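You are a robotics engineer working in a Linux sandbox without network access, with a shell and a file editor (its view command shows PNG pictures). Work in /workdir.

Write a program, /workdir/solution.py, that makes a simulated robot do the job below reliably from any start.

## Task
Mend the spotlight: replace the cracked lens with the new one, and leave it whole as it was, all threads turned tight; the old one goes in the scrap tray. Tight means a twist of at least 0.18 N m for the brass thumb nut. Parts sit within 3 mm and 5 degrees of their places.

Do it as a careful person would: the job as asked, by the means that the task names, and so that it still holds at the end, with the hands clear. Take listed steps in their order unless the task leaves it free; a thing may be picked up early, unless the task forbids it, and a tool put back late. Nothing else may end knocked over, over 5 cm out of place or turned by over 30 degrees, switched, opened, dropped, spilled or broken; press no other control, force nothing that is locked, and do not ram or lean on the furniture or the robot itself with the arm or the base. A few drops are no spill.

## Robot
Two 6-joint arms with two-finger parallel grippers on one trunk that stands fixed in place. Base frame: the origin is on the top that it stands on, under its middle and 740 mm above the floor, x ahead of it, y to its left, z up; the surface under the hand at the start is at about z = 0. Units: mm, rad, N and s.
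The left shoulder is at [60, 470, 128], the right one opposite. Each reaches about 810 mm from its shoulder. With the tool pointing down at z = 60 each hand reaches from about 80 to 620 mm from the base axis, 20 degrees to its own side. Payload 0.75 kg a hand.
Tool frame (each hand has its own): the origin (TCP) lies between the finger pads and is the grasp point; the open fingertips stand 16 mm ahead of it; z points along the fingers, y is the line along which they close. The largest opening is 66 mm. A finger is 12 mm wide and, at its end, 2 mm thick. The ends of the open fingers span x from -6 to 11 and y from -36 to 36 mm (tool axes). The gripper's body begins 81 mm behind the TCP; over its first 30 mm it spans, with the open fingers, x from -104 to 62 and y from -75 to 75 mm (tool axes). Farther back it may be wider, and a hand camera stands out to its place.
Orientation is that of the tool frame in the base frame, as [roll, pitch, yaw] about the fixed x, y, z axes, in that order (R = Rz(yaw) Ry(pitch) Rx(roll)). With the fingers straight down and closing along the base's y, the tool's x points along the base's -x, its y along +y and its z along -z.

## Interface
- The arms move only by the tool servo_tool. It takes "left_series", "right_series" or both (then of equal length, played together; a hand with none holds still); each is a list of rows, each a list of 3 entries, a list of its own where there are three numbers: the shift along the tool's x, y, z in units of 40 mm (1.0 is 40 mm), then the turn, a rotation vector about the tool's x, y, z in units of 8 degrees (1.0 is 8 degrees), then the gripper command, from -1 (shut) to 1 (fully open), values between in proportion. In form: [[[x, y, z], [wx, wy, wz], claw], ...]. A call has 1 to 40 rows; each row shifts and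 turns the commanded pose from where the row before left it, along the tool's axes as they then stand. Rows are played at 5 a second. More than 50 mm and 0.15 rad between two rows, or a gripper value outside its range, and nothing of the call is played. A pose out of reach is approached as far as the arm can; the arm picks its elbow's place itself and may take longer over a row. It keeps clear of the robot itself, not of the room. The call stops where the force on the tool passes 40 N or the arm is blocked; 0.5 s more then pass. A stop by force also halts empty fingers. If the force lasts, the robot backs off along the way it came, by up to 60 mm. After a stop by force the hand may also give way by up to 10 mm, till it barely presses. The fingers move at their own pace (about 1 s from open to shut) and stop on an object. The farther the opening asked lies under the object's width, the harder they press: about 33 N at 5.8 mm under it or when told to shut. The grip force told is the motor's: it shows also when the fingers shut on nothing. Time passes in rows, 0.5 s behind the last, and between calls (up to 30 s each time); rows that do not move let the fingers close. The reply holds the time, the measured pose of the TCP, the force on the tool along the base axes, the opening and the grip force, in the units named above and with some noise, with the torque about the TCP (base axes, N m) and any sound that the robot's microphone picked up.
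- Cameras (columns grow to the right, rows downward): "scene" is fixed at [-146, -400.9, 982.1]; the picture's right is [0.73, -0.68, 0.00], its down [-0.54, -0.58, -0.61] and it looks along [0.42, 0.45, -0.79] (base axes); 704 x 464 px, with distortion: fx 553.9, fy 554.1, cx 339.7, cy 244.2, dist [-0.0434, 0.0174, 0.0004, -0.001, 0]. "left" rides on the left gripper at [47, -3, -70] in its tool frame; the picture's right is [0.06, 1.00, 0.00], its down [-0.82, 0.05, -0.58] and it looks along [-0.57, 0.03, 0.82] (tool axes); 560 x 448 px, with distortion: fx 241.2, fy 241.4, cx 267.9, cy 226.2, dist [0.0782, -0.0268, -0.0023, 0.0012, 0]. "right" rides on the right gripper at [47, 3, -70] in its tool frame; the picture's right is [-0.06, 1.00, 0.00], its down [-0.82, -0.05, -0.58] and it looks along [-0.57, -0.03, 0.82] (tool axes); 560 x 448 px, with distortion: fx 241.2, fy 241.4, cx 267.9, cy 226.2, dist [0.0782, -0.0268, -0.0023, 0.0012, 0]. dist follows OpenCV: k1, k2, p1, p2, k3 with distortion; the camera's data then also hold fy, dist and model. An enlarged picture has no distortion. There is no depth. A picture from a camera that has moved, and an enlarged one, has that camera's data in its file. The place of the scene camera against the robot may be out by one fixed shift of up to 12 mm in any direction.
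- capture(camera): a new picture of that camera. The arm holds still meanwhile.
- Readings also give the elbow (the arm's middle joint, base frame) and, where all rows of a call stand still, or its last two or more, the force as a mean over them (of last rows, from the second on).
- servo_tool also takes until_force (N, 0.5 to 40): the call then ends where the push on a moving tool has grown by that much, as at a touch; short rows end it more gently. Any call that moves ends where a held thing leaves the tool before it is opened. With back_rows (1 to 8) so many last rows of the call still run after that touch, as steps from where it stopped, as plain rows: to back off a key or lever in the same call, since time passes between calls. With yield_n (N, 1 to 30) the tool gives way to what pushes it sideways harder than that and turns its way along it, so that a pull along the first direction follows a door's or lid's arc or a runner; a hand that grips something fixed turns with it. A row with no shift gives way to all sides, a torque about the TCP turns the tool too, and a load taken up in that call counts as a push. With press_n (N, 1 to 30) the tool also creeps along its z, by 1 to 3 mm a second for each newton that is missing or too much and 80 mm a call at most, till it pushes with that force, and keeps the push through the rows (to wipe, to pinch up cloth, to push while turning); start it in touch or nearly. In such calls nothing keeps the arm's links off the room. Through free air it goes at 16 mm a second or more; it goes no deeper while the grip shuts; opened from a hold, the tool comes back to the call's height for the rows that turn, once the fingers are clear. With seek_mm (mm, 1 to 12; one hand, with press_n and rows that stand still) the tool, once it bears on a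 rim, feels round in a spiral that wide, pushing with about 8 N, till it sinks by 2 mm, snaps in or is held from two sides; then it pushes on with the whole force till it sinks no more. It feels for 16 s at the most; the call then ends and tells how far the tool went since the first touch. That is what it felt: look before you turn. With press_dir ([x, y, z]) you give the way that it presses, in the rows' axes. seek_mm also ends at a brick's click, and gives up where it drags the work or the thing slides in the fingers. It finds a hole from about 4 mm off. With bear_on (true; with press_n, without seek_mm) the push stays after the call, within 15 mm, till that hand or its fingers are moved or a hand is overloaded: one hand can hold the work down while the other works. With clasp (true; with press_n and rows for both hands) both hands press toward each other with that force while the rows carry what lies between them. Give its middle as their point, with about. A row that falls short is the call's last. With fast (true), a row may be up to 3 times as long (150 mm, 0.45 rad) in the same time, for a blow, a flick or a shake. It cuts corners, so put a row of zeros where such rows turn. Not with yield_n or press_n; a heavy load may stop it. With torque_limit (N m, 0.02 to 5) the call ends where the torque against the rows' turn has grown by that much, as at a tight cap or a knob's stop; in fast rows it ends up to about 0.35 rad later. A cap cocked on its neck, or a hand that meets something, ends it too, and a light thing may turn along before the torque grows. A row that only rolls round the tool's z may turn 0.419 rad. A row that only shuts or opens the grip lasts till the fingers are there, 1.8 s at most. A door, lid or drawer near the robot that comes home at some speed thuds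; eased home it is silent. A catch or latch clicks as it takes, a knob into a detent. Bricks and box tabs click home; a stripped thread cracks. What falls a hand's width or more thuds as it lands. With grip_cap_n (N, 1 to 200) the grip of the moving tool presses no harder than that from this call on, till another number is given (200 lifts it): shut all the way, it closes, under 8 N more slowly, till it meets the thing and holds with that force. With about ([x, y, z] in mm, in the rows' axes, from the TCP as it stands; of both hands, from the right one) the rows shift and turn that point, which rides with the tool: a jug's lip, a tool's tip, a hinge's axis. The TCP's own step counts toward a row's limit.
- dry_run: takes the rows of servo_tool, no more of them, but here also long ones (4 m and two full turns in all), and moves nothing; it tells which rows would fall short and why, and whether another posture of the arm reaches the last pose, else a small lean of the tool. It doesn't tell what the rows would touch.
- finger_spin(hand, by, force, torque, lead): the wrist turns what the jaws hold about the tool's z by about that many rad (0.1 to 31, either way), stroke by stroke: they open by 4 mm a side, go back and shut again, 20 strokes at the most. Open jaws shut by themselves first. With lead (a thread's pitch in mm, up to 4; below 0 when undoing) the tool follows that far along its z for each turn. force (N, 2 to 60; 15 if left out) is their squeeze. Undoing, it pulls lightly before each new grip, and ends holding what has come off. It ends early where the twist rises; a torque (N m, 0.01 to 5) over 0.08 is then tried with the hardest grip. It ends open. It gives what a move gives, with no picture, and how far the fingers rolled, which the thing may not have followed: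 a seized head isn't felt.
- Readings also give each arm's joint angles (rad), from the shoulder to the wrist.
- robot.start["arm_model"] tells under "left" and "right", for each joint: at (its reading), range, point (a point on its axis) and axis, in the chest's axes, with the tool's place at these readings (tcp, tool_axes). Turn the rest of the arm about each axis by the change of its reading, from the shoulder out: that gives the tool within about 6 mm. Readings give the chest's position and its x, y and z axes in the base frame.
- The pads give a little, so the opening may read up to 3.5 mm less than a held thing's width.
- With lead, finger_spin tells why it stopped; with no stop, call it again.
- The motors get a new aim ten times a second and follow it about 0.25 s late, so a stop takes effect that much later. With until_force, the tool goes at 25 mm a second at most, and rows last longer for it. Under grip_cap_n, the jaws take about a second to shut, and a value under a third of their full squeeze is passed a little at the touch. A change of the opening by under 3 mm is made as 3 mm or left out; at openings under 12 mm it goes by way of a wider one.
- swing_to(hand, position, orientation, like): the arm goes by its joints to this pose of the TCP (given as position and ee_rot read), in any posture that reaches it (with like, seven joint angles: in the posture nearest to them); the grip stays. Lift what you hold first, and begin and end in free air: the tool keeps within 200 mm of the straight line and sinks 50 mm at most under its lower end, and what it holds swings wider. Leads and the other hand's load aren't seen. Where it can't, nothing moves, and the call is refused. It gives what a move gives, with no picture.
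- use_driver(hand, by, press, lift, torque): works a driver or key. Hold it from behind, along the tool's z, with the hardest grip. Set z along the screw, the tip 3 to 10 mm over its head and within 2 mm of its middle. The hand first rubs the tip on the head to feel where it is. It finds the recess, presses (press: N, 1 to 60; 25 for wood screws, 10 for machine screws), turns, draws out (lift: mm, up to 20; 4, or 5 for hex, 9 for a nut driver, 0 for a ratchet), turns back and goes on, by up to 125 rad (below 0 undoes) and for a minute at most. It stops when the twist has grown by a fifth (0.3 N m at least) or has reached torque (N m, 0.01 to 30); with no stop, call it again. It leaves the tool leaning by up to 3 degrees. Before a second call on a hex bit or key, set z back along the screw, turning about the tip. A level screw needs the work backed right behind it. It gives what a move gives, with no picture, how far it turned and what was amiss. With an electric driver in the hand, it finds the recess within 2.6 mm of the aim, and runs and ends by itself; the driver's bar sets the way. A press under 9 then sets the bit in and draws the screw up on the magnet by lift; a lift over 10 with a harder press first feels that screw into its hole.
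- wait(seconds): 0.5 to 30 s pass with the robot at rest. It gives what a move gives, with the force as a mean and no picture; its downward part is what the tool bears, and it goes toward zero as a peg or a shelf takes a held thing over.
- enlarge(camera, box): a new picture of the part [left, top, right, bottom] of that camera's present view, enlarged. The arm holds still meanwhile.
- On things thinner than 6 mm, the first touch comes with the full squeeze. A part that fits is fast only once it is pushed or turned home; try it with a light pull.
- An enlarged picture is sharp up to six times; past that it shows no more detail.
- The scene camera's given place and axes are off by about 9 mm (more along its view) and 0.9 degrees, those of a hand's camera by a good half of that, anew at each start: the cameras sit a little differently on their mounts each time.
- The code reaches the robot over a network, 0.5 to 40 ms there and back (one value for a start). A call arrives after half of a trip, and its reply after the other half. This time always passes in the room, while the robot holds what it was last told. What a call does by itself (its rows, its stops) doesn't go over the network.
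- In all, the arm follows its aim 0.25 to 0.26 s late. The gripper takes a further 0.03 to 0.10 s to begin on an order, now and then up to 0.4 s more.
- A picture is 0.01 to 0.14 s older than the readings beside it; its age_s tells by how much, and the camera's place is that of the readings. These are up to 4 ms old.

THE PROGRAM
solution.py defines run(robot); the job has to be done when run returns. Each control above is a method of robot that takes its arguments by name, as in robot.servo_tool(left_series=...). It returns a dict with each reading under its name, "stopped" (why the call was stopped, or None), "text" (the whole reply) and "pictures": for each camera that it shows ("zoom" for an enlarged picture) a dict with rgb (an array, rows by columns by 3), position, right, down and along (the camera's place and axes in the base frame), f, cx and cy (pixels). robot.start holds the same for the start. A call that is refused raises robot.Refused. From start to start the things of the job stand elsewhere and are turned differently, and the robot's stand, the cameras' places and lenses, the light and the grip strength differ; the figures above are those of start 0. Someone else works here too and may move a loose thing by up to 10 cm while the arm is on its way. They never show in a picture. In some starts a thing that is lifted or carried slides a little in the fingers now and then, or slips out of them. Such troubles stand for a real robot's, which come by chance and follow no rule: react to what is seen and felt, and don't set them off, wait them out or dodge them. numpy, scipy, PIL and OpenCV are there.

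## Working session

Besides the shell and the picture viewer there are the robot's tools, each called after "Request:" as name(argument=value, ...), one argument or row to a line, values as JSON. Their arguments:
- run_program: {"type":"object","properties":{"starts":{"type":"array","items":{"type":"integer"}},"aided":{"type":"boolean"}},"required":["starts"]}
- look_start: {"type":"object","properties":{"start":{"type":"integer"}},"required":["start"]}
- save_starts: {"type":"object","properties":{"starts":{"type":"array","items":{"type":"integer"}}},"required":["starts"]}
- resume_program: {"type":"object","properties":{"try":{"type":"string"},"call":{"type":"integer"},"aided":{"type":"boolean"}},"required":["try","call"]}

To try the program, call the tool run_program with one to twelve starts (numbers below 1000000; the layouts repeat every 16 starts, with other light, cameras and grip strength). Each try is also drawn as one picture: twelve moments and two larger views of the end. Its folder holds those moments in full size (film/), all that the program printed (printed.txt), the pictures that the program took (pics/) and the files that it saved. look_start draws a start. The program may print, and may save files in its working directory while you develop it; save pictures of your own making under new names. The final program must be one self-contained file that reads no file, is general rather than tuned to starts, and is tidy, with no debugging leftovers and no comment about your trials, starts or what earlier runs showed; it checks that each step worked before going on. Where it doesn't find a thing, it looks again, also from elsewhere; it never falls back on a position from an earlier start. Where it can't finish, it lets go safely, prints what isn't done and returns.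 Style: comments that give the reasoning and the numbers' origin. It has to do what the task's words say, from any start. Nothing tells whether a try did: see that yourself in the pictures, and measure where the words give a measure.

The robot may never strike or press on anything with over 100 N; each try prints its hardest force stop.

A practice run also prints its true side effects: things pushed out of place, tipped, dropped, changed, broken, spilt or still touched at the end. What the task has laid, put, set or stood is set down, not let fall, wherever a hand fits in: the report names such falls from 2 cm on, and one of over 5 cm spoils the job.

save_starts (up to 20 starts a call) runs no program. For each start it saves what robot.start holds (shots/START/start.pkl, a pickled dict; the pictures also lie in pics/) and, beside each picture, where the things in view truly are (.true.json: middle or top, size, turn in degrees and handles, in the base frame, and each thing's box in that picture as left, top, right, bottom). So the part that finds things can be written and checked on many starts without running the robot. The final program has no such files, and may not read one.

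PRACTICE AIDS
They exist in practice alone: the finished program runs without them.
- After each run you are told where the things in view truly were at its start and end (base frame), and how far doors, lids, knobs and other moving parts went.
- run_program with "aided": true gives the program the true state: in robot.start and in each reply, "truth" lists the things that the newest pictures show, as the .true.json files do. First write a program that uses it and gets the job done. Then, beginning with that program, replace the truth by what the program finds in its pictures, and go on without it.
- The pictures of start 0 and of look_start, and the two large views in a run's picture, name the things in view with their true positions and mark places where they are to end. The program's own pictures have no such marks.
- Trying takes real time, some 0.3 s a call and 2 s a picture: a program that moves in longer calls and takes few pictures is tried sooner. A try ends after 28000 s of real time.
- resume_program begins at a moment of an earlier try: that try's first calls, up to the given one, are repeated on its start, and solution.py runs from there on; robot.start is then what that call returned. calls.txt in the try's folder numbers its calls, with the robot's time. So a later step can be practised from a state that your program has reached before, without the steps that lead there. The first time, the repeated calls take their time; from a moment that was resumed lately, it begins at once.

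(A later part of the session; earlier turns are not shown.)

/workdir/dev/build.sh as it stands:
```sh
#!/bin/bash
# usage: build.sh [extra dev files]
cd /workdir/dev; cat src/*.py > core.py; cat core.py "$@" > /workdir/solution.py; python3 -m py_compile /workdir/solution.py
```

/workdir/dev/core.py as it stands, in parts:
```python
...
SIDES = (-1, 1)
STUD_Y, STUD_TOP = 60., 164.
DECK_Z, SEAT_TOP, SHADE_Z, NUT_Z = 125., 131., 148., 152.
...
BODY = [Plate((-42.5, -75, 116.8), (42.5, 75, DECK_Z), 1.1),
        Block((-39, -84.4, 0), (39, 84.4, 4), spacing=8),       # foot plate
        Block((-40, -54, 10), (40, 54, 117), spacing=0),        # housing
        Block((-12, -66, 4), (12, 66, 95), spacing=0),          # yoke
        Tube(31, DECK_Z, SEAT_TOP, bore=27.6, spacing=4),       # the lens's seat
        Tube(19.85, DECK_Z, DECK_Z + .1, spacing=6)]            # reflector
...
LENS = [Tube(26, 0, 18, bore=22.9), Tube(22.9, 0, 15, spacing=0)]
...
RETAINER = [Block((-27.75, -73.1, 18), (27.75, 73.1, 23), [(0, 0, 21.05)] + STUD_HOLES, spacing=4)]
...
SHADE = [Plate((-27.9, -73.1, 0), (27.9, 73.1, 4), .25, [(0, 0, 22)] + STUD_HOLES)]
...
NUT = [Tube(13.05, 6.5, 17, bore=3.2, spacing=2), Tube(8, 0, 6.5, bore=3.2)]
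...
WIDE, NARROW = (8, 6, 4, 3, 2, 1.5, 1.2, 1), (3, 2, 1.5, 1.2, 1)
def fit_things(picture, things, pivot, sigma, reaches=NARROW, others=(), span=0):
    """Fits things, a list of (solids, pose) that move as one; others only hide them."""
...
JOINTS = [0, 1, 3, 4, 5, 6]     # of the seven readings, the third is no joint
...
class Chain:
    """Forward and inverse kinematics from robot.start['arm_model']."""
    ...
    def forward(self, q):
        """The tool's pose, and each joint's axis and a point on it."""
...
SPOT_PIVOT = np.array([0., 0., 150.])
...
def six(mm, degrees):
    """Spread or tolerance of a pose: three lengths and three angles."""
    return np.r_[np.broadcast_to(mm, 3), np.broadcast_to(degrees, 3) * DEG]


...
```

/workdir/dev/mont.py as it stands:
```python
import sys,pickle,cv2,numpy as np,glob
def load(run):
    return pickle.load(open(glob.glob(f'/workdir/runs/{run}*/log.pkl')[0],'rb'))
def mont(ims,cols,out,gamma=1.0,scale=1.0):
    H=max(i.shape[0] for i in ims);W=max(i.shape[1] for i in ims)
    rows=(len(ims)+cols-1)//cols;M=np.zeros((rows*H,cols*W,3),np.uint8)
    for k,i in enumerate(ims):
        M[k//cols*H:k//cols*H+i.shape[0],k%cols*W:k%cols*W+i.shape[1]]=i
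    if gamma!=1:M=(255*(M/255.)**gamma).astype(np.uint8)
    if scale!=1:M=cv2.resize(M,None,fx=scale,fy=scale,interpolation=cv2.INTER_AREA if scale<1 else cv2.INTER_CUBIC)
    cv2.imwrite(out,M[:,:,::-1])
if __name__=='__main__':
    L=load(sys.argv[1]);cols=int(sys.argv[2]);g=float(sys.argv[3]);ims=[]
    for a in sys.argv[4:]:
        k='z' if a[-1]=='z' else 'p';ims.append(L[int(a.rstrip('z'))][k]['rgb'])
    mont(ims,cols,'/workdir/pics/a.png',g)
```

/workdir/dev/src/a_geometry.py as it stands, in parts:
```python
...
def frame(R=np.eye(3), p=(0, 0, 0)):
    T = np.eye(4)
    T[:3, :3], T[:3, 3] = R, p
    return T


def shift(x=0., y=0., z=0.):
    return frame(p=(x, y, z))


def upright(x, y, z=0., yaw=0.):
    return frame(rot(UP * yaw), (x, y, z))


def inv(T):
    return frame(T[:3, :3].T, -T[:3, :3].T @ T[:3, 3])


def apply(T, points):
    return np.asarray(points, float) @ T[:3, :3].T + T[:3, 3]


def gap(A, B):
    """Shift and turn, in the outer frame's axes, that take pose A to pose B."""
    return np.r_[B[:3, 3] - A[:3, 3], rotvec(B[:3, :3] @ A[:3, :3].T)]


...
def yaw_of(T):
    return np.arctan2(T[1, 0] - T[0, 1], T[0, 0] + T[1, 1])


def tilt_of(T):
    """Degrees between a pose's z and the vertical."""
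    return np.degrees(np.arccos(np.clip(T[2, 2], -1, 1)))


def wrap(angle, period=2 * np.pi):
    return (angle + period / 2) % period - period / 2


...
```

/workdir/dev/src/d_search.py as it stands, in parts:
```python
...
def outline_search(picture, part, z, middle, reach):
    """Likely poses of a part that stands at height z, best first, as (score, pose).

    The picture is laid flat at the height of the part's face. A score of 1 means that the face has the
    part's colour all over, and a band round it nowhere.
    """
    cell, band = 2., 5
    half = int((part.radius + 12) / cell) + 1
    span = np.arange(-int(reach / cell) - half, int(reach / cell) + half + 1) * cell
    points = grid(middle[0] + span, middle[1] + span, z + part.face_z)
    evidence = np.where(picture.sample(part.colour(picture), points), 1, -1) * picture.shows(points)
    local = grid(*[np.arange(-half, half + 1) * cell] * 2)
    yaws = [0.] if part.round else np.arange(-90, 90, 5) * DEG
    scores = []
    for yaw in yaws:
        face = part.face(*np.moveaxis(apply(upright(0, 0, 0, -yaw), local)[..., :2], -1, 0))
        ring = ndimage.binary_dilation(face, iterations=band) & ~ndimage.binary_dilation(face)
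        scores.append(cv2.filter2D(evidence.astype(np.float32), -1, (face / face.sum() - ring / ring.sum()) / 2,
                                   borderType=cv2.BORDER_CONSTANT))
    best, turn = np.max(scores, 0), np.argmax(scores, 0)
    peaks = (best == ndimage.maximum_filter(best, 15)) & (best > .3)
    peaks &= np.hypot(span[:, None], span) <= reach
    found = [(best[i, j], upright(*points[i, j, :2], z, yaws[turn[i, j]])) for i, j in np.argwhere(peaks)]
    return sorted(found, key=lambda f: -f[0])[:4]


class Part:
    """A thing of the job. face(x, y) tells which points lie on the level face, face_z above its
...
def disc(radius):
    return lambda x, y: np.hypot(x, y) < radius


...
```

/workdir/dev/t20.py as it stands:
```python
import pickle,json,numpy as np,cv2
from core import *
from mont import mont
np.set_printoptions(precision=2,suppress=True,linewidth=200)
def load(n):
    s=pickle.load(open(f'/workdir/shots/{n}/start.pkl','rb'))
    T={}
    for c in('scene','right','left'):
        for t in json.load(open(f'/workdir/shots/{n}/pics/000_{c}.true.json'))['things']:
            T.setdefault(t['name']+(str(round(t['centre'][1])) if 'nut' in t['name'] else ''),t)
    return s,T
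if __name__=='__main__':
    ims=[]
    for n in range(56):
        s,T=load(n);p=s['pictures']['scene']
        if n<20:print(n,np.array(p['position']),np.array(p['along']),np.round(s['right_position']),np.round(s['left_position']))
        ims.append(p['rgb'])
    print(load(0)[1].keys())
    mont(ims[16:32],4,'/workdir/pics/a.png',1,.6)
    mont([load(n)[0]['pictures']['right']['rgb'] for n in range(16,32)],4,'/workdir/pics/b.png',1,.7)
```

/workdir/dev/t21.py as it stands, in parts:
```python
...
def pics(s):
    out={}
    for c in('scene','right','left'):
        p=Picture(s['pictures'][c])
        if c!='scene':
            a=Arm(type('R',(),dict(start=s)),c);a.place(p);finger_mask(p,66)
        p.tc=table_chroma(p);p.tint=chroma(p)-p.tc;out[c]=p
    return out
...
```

View /workdir/pics/a.png

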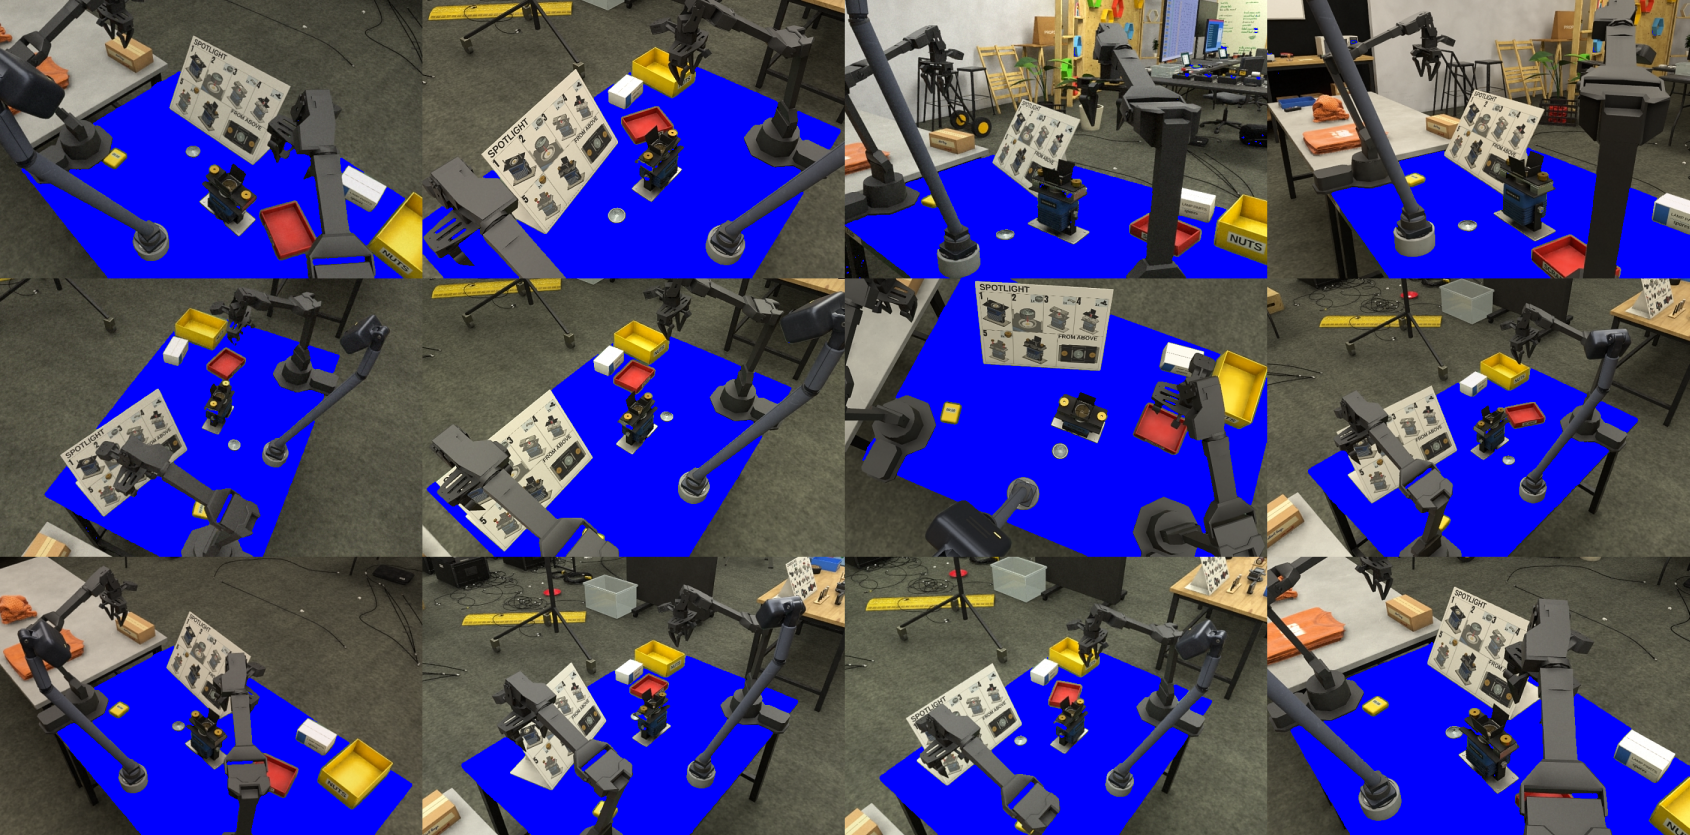

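View /workdir/pics/b.png

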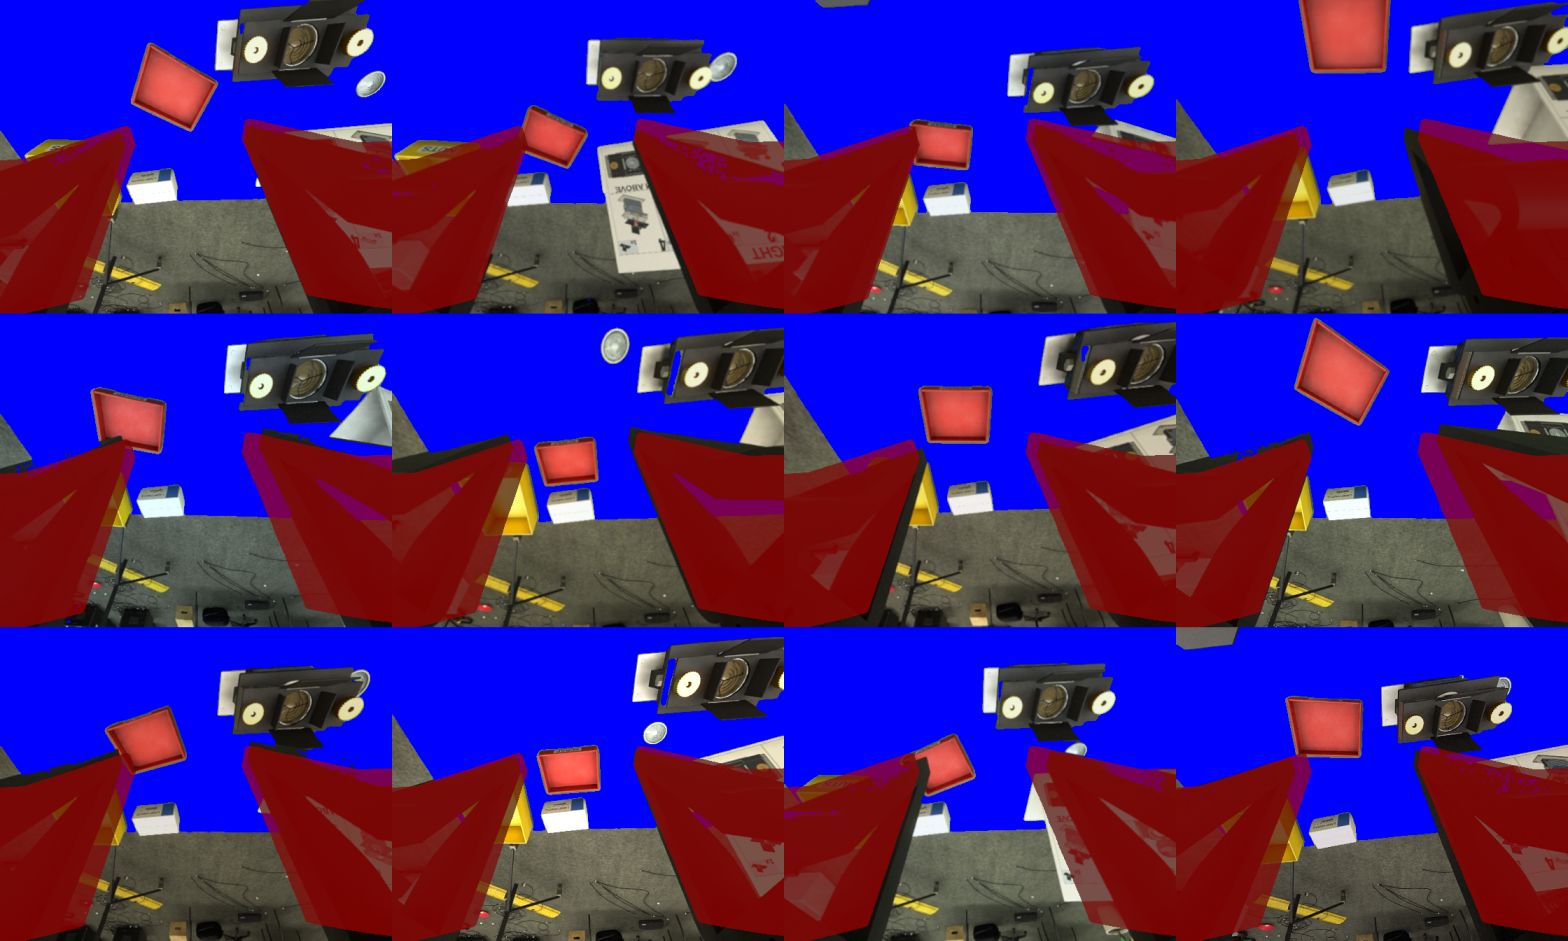

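```bash
cd /workdir/dev; sed -i 's/return sorted(found, key=lambda f: -f\[0\])\[:4\]/return sorted(found, key=lambda f: -f[0])[:12]/' src/d_search.py; ./build.sh
cat > t22.py <<'EOF'
from t21 import *
import time,itertools
HD=Part('head',NUT,(26,26,17),disc(13),17,is_bright)
def pairs(p):
    H=[h for h in outline_search(p,HD,NUT_Z,(300,-50),400) if h[0]>.5];out=[]
    for (s,A),(t,B) in itertools.combinations(H,2):
        d=B[:2,3]-A[:2,3];m=(A[:2,3]+B[:2,3])/2
        if abs(np.linalg.norm(d)-120)<18: out.append((min(s,t),upright(*m,0,wrap(np.arctan2(d[1],d[0])-np.pi/2,np.pi))))
    return sorted(out,key=lambda f:-f[0])
def stack(S): return [(BODY,S),(LENS,S@shift(z=DECK_Z)),(RETAINER,S@shift(z=DECK_Z)),(SHADE,S@shift(z=SHADE_Z))]+[(NUT,S@shift(0,s*STUD_Y,NUT_Z)) for s in SIDES]
for n in range(56):
    s,T=load(n);P=pics(s);line=f'{n:2d} ';t=np.array(T['light shade']['centre'][:2])
    for c in('scene','right'):
        F=pairs(P[c]);line+=' | '
        for sc,S in F[:3]:
            line+=f'{sc:.2f} d{np.linalg.norm(S[:2,3]-t):.0f} y{yaw_of(S)*57.3:.0f}'
            if c=='right':
                t0=time.time();f=fit_things(P[c],stack(S),apply(S,SPOT_PIVOT),six(10.,5.),WIDE[1:]);line+=f' fit {f.score:.2f} n{f.count} tilt {tilt_of(f.motion):.1f} {time.time()-t0:.2f}s'
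            line+='; '
    print(line)
EOF
python3 t22.py
```

```text
 0  | 0.99 d4 y0; 0.62 d50 y51; 0.62 d50 y50;  | 0.95 d6 y-2 fit 0.72 n687 tilt 1.4 0.15s; 
 1  | 0.92 d29 y0; 0.64 d181 y12; 0.64 d88 y87;  | 0.77 d16 y-4 fit 0.75 n866 tilt 1.8 0.15s; 0.57 d98 y83 fit 0.20 n839 tilt 3.5 0.16s; 0.57 d107 y-81 fit 0.19 n768 tilt 2.4 0.15s; 
 2  | 0.68 d23 y14; 0.66 d184 y20; 0.59 d388 y69;  | 0.66 d44 y-48 fit 0.18 n897 tilt 2.4 0.13s; 
 3  | 0.66 d194 y19; 0.61 d134 y-47; 0.60 d41 y-9;  | 
 4  | 0.97 d27 y1; 0.74 d127 y13; 0.74 d127 y13;  | 
 5  | 0.73 d28 y0; 0.56 d79 y67; 0.56 d83 y-53;  | 0.77 d117 y-22 fit 0.30 n782 tilt 4.9 0.14s; 0.53 d32 y-35 fit 0.27 n787 tilt 3.5 0.14s; 
 6  | 0.88 d20 y-1; 0.88 d20 y0; 0.65 d184 y-72;  | 
 7  | 0.86 d29 y0; 0.73 d146 y32; 0.69 d217 y-72;  | 0.64 d76 y-31 fit 0.20 n724 tilt 0.9 0.18s; 
 8  | 0.93 d4 y0; 0.64 d87 y84; 0.60 d95 y-59;  | 0.93 d4 y-2 fit 0.76 n879 tilt 1.7 0.21s; 
 9  | 0.69 d383 y83; 0.53 d328 y-36; 0.53 d325 y18;  | 
10  | 0.97 d14 y0; 0.79 d48 y-34; 0.67 d62 y-20;  | 
11  | 0.60 d216 y-77; 0.56 d19 y1; 0.56 d18 y0;  | 0.85 d21 y3 fit 0.66 n874 tilt 3.4 0.21s; 
12  | 0.82 d15 y0; 0.82 d16 y1; 0.69 d114 y38;  | 0.96 d10 y-1 fit 0.72 n877 tilt 1.2 0.21s; 
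13  | 0.54 d271 y-21;  | 0.51 d57 y-45 fit 0.23 n910 tilt 2.5 0.21s; 
14  | 0.54 d239 y35; 0.54 d239 y35; 0.52 d87 y-62;  | 0.96 d4 y-1 fit 0.70 n855 tilt 2.1 0.20s; 0.52 d119 y-39 fit 0.19 n849 tilt 2.2 0.21s; 
15  | 0.79 d4 y0; 0.79 d117 y30;  | 0.94 d23 y-5 fit 0.64 n879 tilt 3.5 0.21s; 
16  | 0.93 d4 y0; 0.60 d96 y-61; 0.57 d379 y70;  | 0.92 d6 y-1 fit 0.72 n733 tilt 1.0 0.19s; 
17  | 0.82 d1 y1; 0.69 d120 y24; 0.69 d232 y12;  | 0.77 d16 y-4 fit 0.67 n898 tilt 1.7 0.21s; 0.60 d97 y87 fit 0.24 n780 tilt 4.3 0.20s; 0.59 d82 y-75 fit 0.25 n720 tilt 4.7 0.19s; 
18  | 0.56 d93 y-41; 0.56 d154 y-1; 0.53 d114 y-21;  | 0.95 d15 y0 fit 0.68 n881 tilt 2.3 0.21s; 
19  | 0.53 d217 y-37; 0.50 d362 y34;  | 0.59 d28 y3 fit 0.61 n784 tilt 1.6 0.14s; 
20  | 0.97 d17 y-1; 0.76 d111 y10; 0.61 d230 y-14;  | 0.85 d27 y-1 fit 0.74 n882 tilt 3.5 0.15s; 
21  | 0.87 d13 y1; 0.87 d13 y0; 0.74 d103 y26;  | 0.68 d121 y-19 fit 0.25 n701 tilt 5.9 0.13s; 0.51 d34 y-32 fit 0.24 n817 tilt 1.9 0.14s; 
22  | 0.98 d13 y0; 0.84 d27 y31; 0.81 d61 y-1;  | 
23  | 0.70 d197 y-72; 0.51 d141 y-21; 0.51 d179 y44;  | 0.60 d71 y-26 fit 0.21 n757 tilt 2.7 0.14s; 
24  | 0.91 d25 y-1; 0.91 d26 y0; 0.70 d93 y-36;  | 0.93 d6 y-2 fit 0.73 n878 tilt 1.6 0.15s; 
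25  | 0.68 d151 y44; 0.62 d157 y-40; 0.55 d22 y1;  | 
26  | 0.72 d15 y1; 0.72 d135 y27; 0.62 d225 y-58;  | 0.88 d11 y-1 fit 0.71 n882 tilt 2.7 0.15s; 0.88 d12 y-2 fit 0.71 n882 tilt 2.7 0.26s; 
27  | 0.85 d6 y0; 0.76 d115 y-37; 0.76 d51 y44;  | 0.82 d28 y3 fit 0.77 n871 tilt 3.7 0.17s; 
28  | 0.88 d28 y1; 0.52 d342 y-37;  | 0.96 d13 y-1 fit 0.75 n882 tilt 1.3 0.18s; 
29  | 0.92 d18 y1; 0.61 d221 y-45; 0.61 d222 y-44;  | 0.96 d13 y-2 fit 0.70 n882 tilt 2.5 0.19s; 0.68 d46 y10 fit 0.19 n859 tilt 4.9 0.18s; 0.66 d38 y21 fit 0.19 n901 tilt 2.3 0.19s; 
30  | 0.92 d7 y0; 0.60 d75 y-80; 0.58 d308 y72;  | 0.94 d11 y-1 fit 0.68 n874 tilt 1.3 0.20s; 0.63 d62 y35 fit 0.20 n721 tilt 2.4 0.19s; 
31  | 0.76 d11 y1; 0.60 d349 y77; 0.53 d126 y51;  | 0.93 d18 y-4 fit 0.74 n883 tilt 3.6 0.17s; 
32  | 0.90 d15 y-1; 0.90 d14 y0; 0.78 d118 y-33;  | 0.97 d7 y-2 fit 0.66 n767 tilt 1.0 0.17s; 
33  | 0.88 d28 y0; 0.88 d27 y-1; 0.71 d126 y22;  | 0.69 d24 y-3 fit 0.71 n874 tilt 2.1 0.21s; 0.59 d95 y-89 fit 0.28 n840 tilt 3.0 0.22s; 0.58 d105 y-74 fit 0.22 n751 tilt 1.0 0.20s; 
34  | 0.90 d12 y-1; 0.70 d60 y-76; 0.68 d94 y18;  | 0.95 d8 y0 fit 0.73 n867 tilt 1.8 0.22s; 
35  | 0.76 d24 y1; 0.62 d70 y58; 0.62 d70 y57;  | 
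36  | 0.93 d68 y2; 0.60 d179 y75; 0.54 d183 y-54;  | 
37  | 0.91 d22 y-1; 0.91 d21 y-1; 0.67 d112 y-59;  | 0.87 d12 y1 fit 0.74 n867 tilt 1.4 0.17s; 0.71 d97 y-31 fit 0.23 n713 tilt 0.6 0.16s; 0.71 d97 y-30 fit 0.17 n759 tilt 4.2 0.16s; 
38  | 0.91 d13 y1; 0.68 d205 y-72; 0.68 d199 y45;  | 0.92 d20 y2 fit 0.76 n876 tilt 2.5 0.22s; 
39  | 0.76 d40 y0; 0.71 d219 y-72; 0.55 d207 y44;  | 
40  | 0.89 d18 y0; 0.59 d62 y65; 0.59 d61 y64;  | 0.94 d2 y-2 fit 0.75 n888 tilt 1.6 0.17s; 
41  | 0.89 d3 y0; 0.72 d112 y29; 0.65 d120 y46;  | 
42  | 0.97 d41 y1; 0.64 d53 y69; 0.61 d60 y-18;  | 0.90 d20 y-1 fit 0.73 n861 tilt 2.8 0.16s; 
43  | 0.94 d12 y0; 0.82 d34 y37; 0.65 d112 y-54;  | 0.80 d19 y3 fit 0.79 n888 tilt 3.7 0.14s; 0.80 d18 y3 fit 0.79 n888 tilt 3.7 0.14s; 
44  | 0.88 d20 y0; 0.88 d21 y0; 0.68 d131 y32;  | 
45  | 0.89 d7 y1; 0.63 d121 y45; 0.62 d113 y30;  | 0.72 d46 y-41 fit 0.24 n868 tilt 3.1 0.16s; 
46  | 0.87 d24 y1; 0.61 d8 y33; 0.56 d17 y-22;  | 0.95 d10 y-1 fit 0.78 n879 tilt 1.5 0.17s; 0.55 d43 y-50 fit 0.26 n819 tilt 5.0 0.23s; 0.55 d60 y36 fit 0.23 n722 tilt 6.0 0.14s; 
47  | 0.92 d22 y-1; 0.72 d128 y17; 0.58 d393 y-83;  | 0.92 d22 y-5 fit 0.72 n883 tilt 2.9 0.15s; 0.92 d22 y-4 fit 0.72 n883 tilt 2.8 0.14s; 
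48  | 0.88 d12 y0; 0.60 d56 y-58; 0.60 d56 y67;  | 0.89 d4 y0 fit 0.75 n687 tilt 1.0 0.13s; 
49  | 0.56 d214 y-21; 0.50 d342 y83; 0.50 d340 y87;  | 0.75 d20 y-4 fit 0.72 n863 tilt 1.9 0.14s; 0.60 d88 y-77 fit 0.26 n733 tilt 2.8 0.13s; 0.60 d68 y49 fit 0.25 n701 tilt 1.4 0.12s; 
50  | 0.91 d15 y0; 0.66 d234 y86; 0.60 d244 y-47;  | 0.96 d15 y0 fit 0.71 n882 tilt 2.7 0.14s; 
51  | 0.65 d176 y17; 0.55 d9 y13; 0.51 d192 y-1;  | 
52  | 0.86 d17 y1; 0.69 d244 y74;  | 
53  | 0.57 d21 y1; 0.54 d122 y-48; 0.50 d125 y6;  | 0.76 d114 y-20 fit 0.35 n789 tilt 4.5 0.14s; 
54  | 0.97 d20 y0; 0.89 d27 y-35; 0.62 d63 y1;  | 0.52 d29 y-47 fit 0.23 n915 tilt 2.5 0.15s; 
55  | 0.74 d11 y-1; 0.74 d10 y0; 0.68 d107 y36;  | 
```

```bash
cd /workdir/dev; python3 - <<'EOF'
from t20 import *
for n in (0,1,5):
    s,T=load(n)
    for side in('right','left'):
        c=Chain(s,side);Tq,ax,pt=c.forward(c.at)
        if n==0:print(side,c.at,'\n',c.range.tolist(),'\n',np.c_[pt,ax],Tq[:3,3])
        q=np.array(s[side+'_joint angles'])[JOINTS];Tq,ax,pt=c.forward(q)
        print(n,side,gap(Tq,frame(Rotation.from_euler('xyz',s[side+'_ee_rot']).as_matrix(),s[side+'_position']))*[1,1,1,1e3,1e3,1e3],pt[1],np.linalg.norm(pt[2]-pt[1]),np.linalg.norm(pt[4]-pt[2]),apply(inv(Tq),pt[4]),s['chest position'])
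EOF
cat ../runs/015_start1/log.txt | cut -c1-260 | head -40; cat ../runs/014_start1/log.txt | cut -c1-220 | tail -14
```

```text
right [0.86 0.08 1.05 0.   2.03 0.85] 
 [[-3.05433, 3.05433], [-1.81514, 1.22173], [0.03491, 3.10669], [-3.05433, 3.05433], [-1.8326, 2.19911], [-3.05433, 3.05433]] 
 [[  60.1  -470.1    80.      0.      0.      1.  ]
 [  60.1  -470.1   128.     -0.76    0.65    0.  ]
 [ 115.2  -406.2   422.     -0.76    0.65    0.  ]
 [ 233.5  -269.    506.9     0.59    0.69    0.42]
 [ 292.6  -200.5   549.4    -0.76    0.65    0.  ]
 [ 291.1  -202.1   444.7    -0.01   -0.02   -1.  ]] [ 289.8 -203.6  349.7]
0 right [ 0.2  -0.14  0.33 -0.61 -0.51 -0.28] [  60.1 -470.1  128. ] 305.8679780558926 300.0233490962336 [  -0.08    0.03 -199.74] [0.1, -0.1, 128.0]
left [ 0.   -0.31  1.49 -0.    1.97  0.  ] 
 [[-3.05433, 3.05433], [-1.81514, 1.22173], [0.03491, 3.10669], [-3.05433, 3.05433], [-1.8326, 2.19911], [-3.05433, 3.05433]] 
 [[ 60.1  469.9   80.     0.     0.    -1.  ]
 [ 60.1  469.9  128.     0.     1.     0.  ]
 [ 26.   469.9  432.     0.     1.     0.  ]
 [211.3  469.7  507.2   -0.93   0.    -0.38]
 [304.   469.5  544.8    0.     1.     0.  ]
 [302.2  469.7  440.     0.02  -0.     1.  ]] [300.6 469.9 345. ]
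0 left [-0.01  0.36 -0.04 -0.3   1.42  1.06] [ 60.1 469.9 128. ] 305.9065380144726 300.01333303771867 [  -0.04   -0.02 -199.83] [0.1, -0.1, 128.0]
1 right [-0.19  0.24 -0.23 -0.38 -0.68 -0.53] [  59.9 -470.   128.1] 305.8771812345602 299.97951596814704 [  -0.04    0.08 -199.73] [-0.1, 0.0, 128.1]
1 left [ 0.07  0.15 -0.31 -0.4   1.29  1.12] [ 59.9 470.  128.1] 305.86971082472354 300.07840641888515 [  -0.06    0.02 -199.73] [-0.1, 0.0, 128.1]
5 right [ 0.08  0.   -0.16 -0.53 -1.37  0.42] [  59.9 -470.   127.9] 305.92852106333595 299.99143321555505 [  -0.05   -0.01 -199.73] [-0.1, -0.0, 127.9]
5 left [ 0.09 -0.24  0.    0.35  1.25  0.46] [ 59.9 470.  127.9] 305.8733071060632 299.99895000434975 [  -0.14    0.   -199.73] [-0.1, -0.0, 127.9]
resumed t 142.8 tool [ 290.23 -137.83  184.52] tilt 1.07 aim-read [-0.04 -2.05  4.84] F [-0.7, 0.7, -2.8] M [0.15, -0.03, -0.05] w 22.8 32.8 None
up t 147.1 tool [ 290.95 -137.72  209.3 ] tilt 1.2 aim-read [-0.84 -2.25  5.04] F [0.5, 2.0, -3.8] M [0.1, -0.03, 0.07] w 22.8 32.7 None
over t 153.3 tool [ 164.43 -249.89   50.31] tilt 0.76 aim-read [-4.43 -0.1  -5.28] F [0.5, 0.2, 2.7] M [-0.09, 0.07, 0.08] w 22.8 33.2 None
touch t 155.1 tool [ 164.08 -249.4    46.82] tilt 0.81 aim-read [-4.03 -0.6  -4.28] F [0.9, 0.2, 3.1] M [-0.05, 0.08, 0.07] w 22.8 32.9 None
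touch t 155.8 tool [ 164.41 -249.1    44.93] tilt 0.81 aim-read [-4.33 -0.9  -4.88] F [1.2, -0.1, 1.6] M [-0.07, 0.13, 0.0] w 22.8 33.0 None
touch t 156.5 tool [ 164.24 -249.21   42.53] tilt 0.82 aim-read [-4.13 -0.8  -4.98] F [1.2, 0.1, 3.0] M [-0.07, 0.08, -0.01] w 22.8 32.9 None
touch t 157.3 tool [ 164.88 -248.61   40.14] tilt 0.78 aim-read [-4.73 -1.4  -5.08] F [0.1, -0.1, 2.2] M [-0.09, 0.11, -0.01] w 22.8 33.1 None
touch t 158.0 tool [ 165.03 -247.82   36.85] tilt 0.83 aim-read [-4.83 -2.2  -4.28] F [0.6, 0.8, 2.8] M [-0.09, 0.1, 0.04] w 22.8 32.8 None
touch t 158.7 tool [ 164.95 -248.02   34.96] tilt 0.83 aim-read [-4.73 -2.   -4.88] F [1.7, -1.2, 2.9] M [-0.12, 0.1, 0.01] w 22.8 33.0 None
touch t 159.4 tool [ 164.99 -248.32   31.85] tilt 0.76 aim-read [-4.73 -1.7  -4.28] F [1.1, -0.1, 2.5] M [-0.1, 0.1, 0.07] w 22.8 32.7 None
touch t 160.2 tool [ 165.04 -248.23   29.47] tilt 0.84 aim-read [-4.73 -1.8  -4.38] F [0.9, 0.1, 2.1] M [-0.09, 0.09, 0.09] w 22.8 33.4 None
touch t 160.9 tool [ 164.97 -248.33   27.16] tilt 0.77 aim-read [-4.63 -1.7  -4.58] F [1.0, -0.2, 2.8] M [-0.12, 0.1, 0.03] w 22.8 32.5 None
touch t 161.6 tool [ 165.52 -247.53   24.18] tilt 0.78 aim-read [-5.13 -2.5  -4.08] F [0.7, -0.9, 4.1] M [-0.1, 0.12, 0.01] w 22.8 33.2 None
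touch t 162.3 tool [ 165.66 -246.44   21.7 ] tilt 0.86 aim-read [-5.23 -3.6  -4.08] F [1.0, -0.6, 2.3] M [-0.1, 0.09, 0.04] w 22.8 32.5 None
touch t 163.1 tool [ 165.8  -246.94   19.9 ] tilt 0.86 aim-read [-5.33 -3.1  -4.78] F [0.4, -0.1, 8.8] M [-0.17, 0.13, -0.01] w 22.8 33.5 None
touch t 163.8 tool [ 165.9  -246.84   19.71] tilt 0.87 aim-read [-5.43 -3.2  -7.08] F [-1.1, -5.0, 19.2] M [-0.29, 0.21, 0.06] w 22.8 33.0 None
touch t 164.5 tool [ 166.12 -246.55   19.11] tilt 0.99 aim-read [-5.63 -3.5  -8.98] F [-2.0, -5.9, 23.5] M [-0.29, 0.23, -0.02] w 22.8 33.3 None
[([290.0, -20.0, 160.0], -90.0, 0), ([165.0, -246.0, 9.0], 69.0, 0)]
[([290.0, -20.0, 160.0], -90.0, 0), ([165.0, -246.0, 9.0], 69.0, 0)]
  exact [-0.98 -0.29  2.88  0.36 -0.23 -0.06]
low t 188.1 tool [288.4  -17.85 173.59] tilt 0.28 aim-read [-5.59 -2.23  8.68] F [6.8, 13.7, 3.1] M [-0.07, 0.09, 0.13] w 35.6 0.2 None
CHECKPOINT low2 call 148 t 188.1
shut t 189.0 tool [289.11 -17.94 173.29] tilt 0.3 aim-read [-6.29 -2.13  8.98] F [6.3, 12.4, 1.5] M [-0.16, -0.05, 0.09] w 24.4 32.8 None
turned t 192.4 tool [289.2  -17.85 174.3 ] tilt 0.34 aim-read [-6.41 -2.22  8.98] F [2.6, 6.8, 0.4] M [0.12, 0.12, -0.09] w 24.4 33.3 None
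wound t 196.6 tool [287.5  -19.26 175.48] tilt 0.22 aim-read [-4.71 -0.82  7.78] F [5.1, 8.0, 0.5] M [-0.09, -0.06, 0.08] w 34.3 0.1 None
shut t 197.7 tool [289.   -19.26 175.58] tilt 0.39 aim-read [-6.21 -0.82  7.68] F [8.8, 14.5, 2.8] M [-0.22, 0.16, 0.06] w 24.1 33.4 None
turned t 201.1 tool [288.5  -18.46 176.71] tilt 0.18 aim-read [-5.73 -1.6   7.58] F [1.7, 1.7, -7.1] M [0.32, 0.05, -0.13] w 23.8 33.5 None
wound t 205.3 tool [286.89 -18.58 178.4 ] tilt 0.17 aim-read [-4.13 -1.5   5.88] F [4.0, 5.6, 1.1] M [-0.14, -0.01, 0.08] w 34.0 0.0 None
shut t 206.2 tool [289.2  -18.87 178.6 ] tilt 0.48 aim-read [-6.43 -1.2   5.68] F [3.8, 6.5, 0.5] M [-0.08, 0.05, 0.08] w 22.8 33.2 None
turned t 209.6 tool [288.49 -18.28 179.52] tilt 0.52 aim-read [-5.76 -1.79  5.78] F [0.9, 2.2, -4.7] M [0.37, 0.02, -0.08] w 22.8 33.6 None
wound t 213.8 tool [286.79 -19.79 180.08] tilt 0.11 aim-read [-4.06 -0.29  5.18] F [0.2, -1.1, -2.1] M [-0.08, -0.08, 0.08] w 33.7 0.1 None
shut t 215.1 tool [288.81 -21.08 181.35] tilt 0.37 aim-read [-6.06  1.01  3.88] F [4.2, 6.0, 2.1] M [-0.18, 0.03, 0.12] w 22.8 33.3 None
turned t 218.5 tool [286.98 -20.1  182.06] tilt 0.29 aim-read [-4.28  0.03  4.18] F [-2.4, -5.4, -0.4] M [0.26, 0.13, -0.08] w 22.8 33.2 None
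wound t 222.8 tool [286.89 -19.61 183.28] tilt 0.17 aim-read [-4.18 -0.47  2.98] F [1.6, 0.0, -0.9] M [-0.04, 0.12, 0.1] w 33.7 0.0 None
shut t 223.9 tool [288.9 -19.7 183.5] tilt 0.39 aim-read [-6.18 -0.37  2.78] F [2.7, 3.2, 0.0] M [-0.13, -0.04, -0.04] w 22.8 32.7 None
turned t 227.3 tool [287.98 -19.01 184.5 ] tilt 0.41 aim-read [-5.3  -1.06  2.78] F [2.9, 4.1, -0.1] M [0.27, 0.21, -0.11] w 22.8 33.0 None
pull t 228.2 tool [288.   -18.82 184.68] tilt 0.37 aim-read [-5.3  -1.26 11.58] F [-5.3, -11.8, -16.9] M [0.27, -0.04, -0.13] w 22.8 32.6 None
4 [([165.0, -246.0, 9.0], 69.0, 0)]
wound t 233.4 tool [287.69 -18.71 184.1 ] tilt 0.2 aim-read [-5.   -1.36  3.18] F [2.1, 2.7, -0.5] M [-0.07, -0.03, 0.07] w 33.7 0.0 None
shut t 234.5 tool [288.99 -18.91 184.08] tilt 0.51 aim-read [-6.3  -1.16  3.18] F [2.0, 1.9, 0.6] M [-0.01, -0.1, 0.07] w 22.8 32.9 None
turned t 117.7 tool [ 289.65 -137.71  176.53] tilt 0.88 aim-read [ 0.58 -2.22  3.84] F [0.3, 3.6, -0.7] M [-0.08, -0.14, -0.14] w 22.8 32.9 None
pull t 118.7 tool [ 289.64 -137.51  176.7 ] tilt 1.3 aim-read [ 0.58 -2.42 10.64] F [-4.2, -4.4, -15.2] M [0.23, -0.21, -0.17] w 22.8 32.9 None
5 [([290.0, -20.0, 160.0], -90.0, 0), ([290.0, -140.0, 166.0], 17.0, 0)]
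wound t 124.9 tool [ 291.67 -137.6   176.42] tilt 0.84 aim-read [-1.42 -2.32  3.94] F [2.9, 5.2, -0.8] M [-0.06, 0.11, 0.12] w 33.7 0.2 None
shut t 126.0 tool [ 289.96 -137.1   176.44] tilt 0.93 aim-read [ 0.28 -2.82  3.94] F [-1.3, 0.8, 0.3] M [-0.03, -0.05, 0.05] w 22.8 32.9 None
turned t 129.4 tool [ 290.56 -137.6   177.23] tilt 0.87 aim-read [-0.33 -2.28  4.14] F [1.1, 2.6, -2.7] M [-0.07, 0.09, -0.09] w 22.8 33.0 None
pull t 130.3 tool [ 290.34 -137.71  179.71] tilt 1.12 aim-read [-0.13 -2.18  8.64] F [-1.0, 1.4, -5.5] M [0.13, -0.12, -0.07] w 22.8 33.5 None
6 [([290.0, -20.0, 160.0], -90.0, 0), ([290.0, -141.0, 169.0], -28.0, 1)]
wound t 136.5 tool [ 291.77 -137.4   178.76] tilt 0.58 aim-read [-1.53 -2.48  2.64] F [1.5, 3.3, -0.2] M [0.08, -0.04, 0.08] w 33.7 0.1 None
shut t 137.4 tool [ 290.34 -136.62  178.54] tilt 0.68 aim-read [-0.13 -3.28  2.84] F [1.3, 3.5, 0.0] M [0.1, 0.01, 0.1] w 22.8 33.3 None
turned t 140.8 tool [ 290.75 -137.31  178.95] tilt 0.67 aim-read [-0.54 -2.55  3.44] F [1.0, 4.0, -1.6] M [-0.02, -0.03, -0.04] w 22.8 33.2 None
pull t 141.7 tool [ 290.43 -137.32  183.94] tilt 0.93 aim-read [-0.24 -2.55  5.44] F [-1.0, -0.3, -3.4] M [0.14, -0.04, -0.06] w 22.8 32.8 None
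7 [([290.0, -20.0, 160.0], -90.0, 0), ([289.0, -141.0, 172.0], -72.0, 0)]
CHECKPOINT off call 104 t 142.8
```

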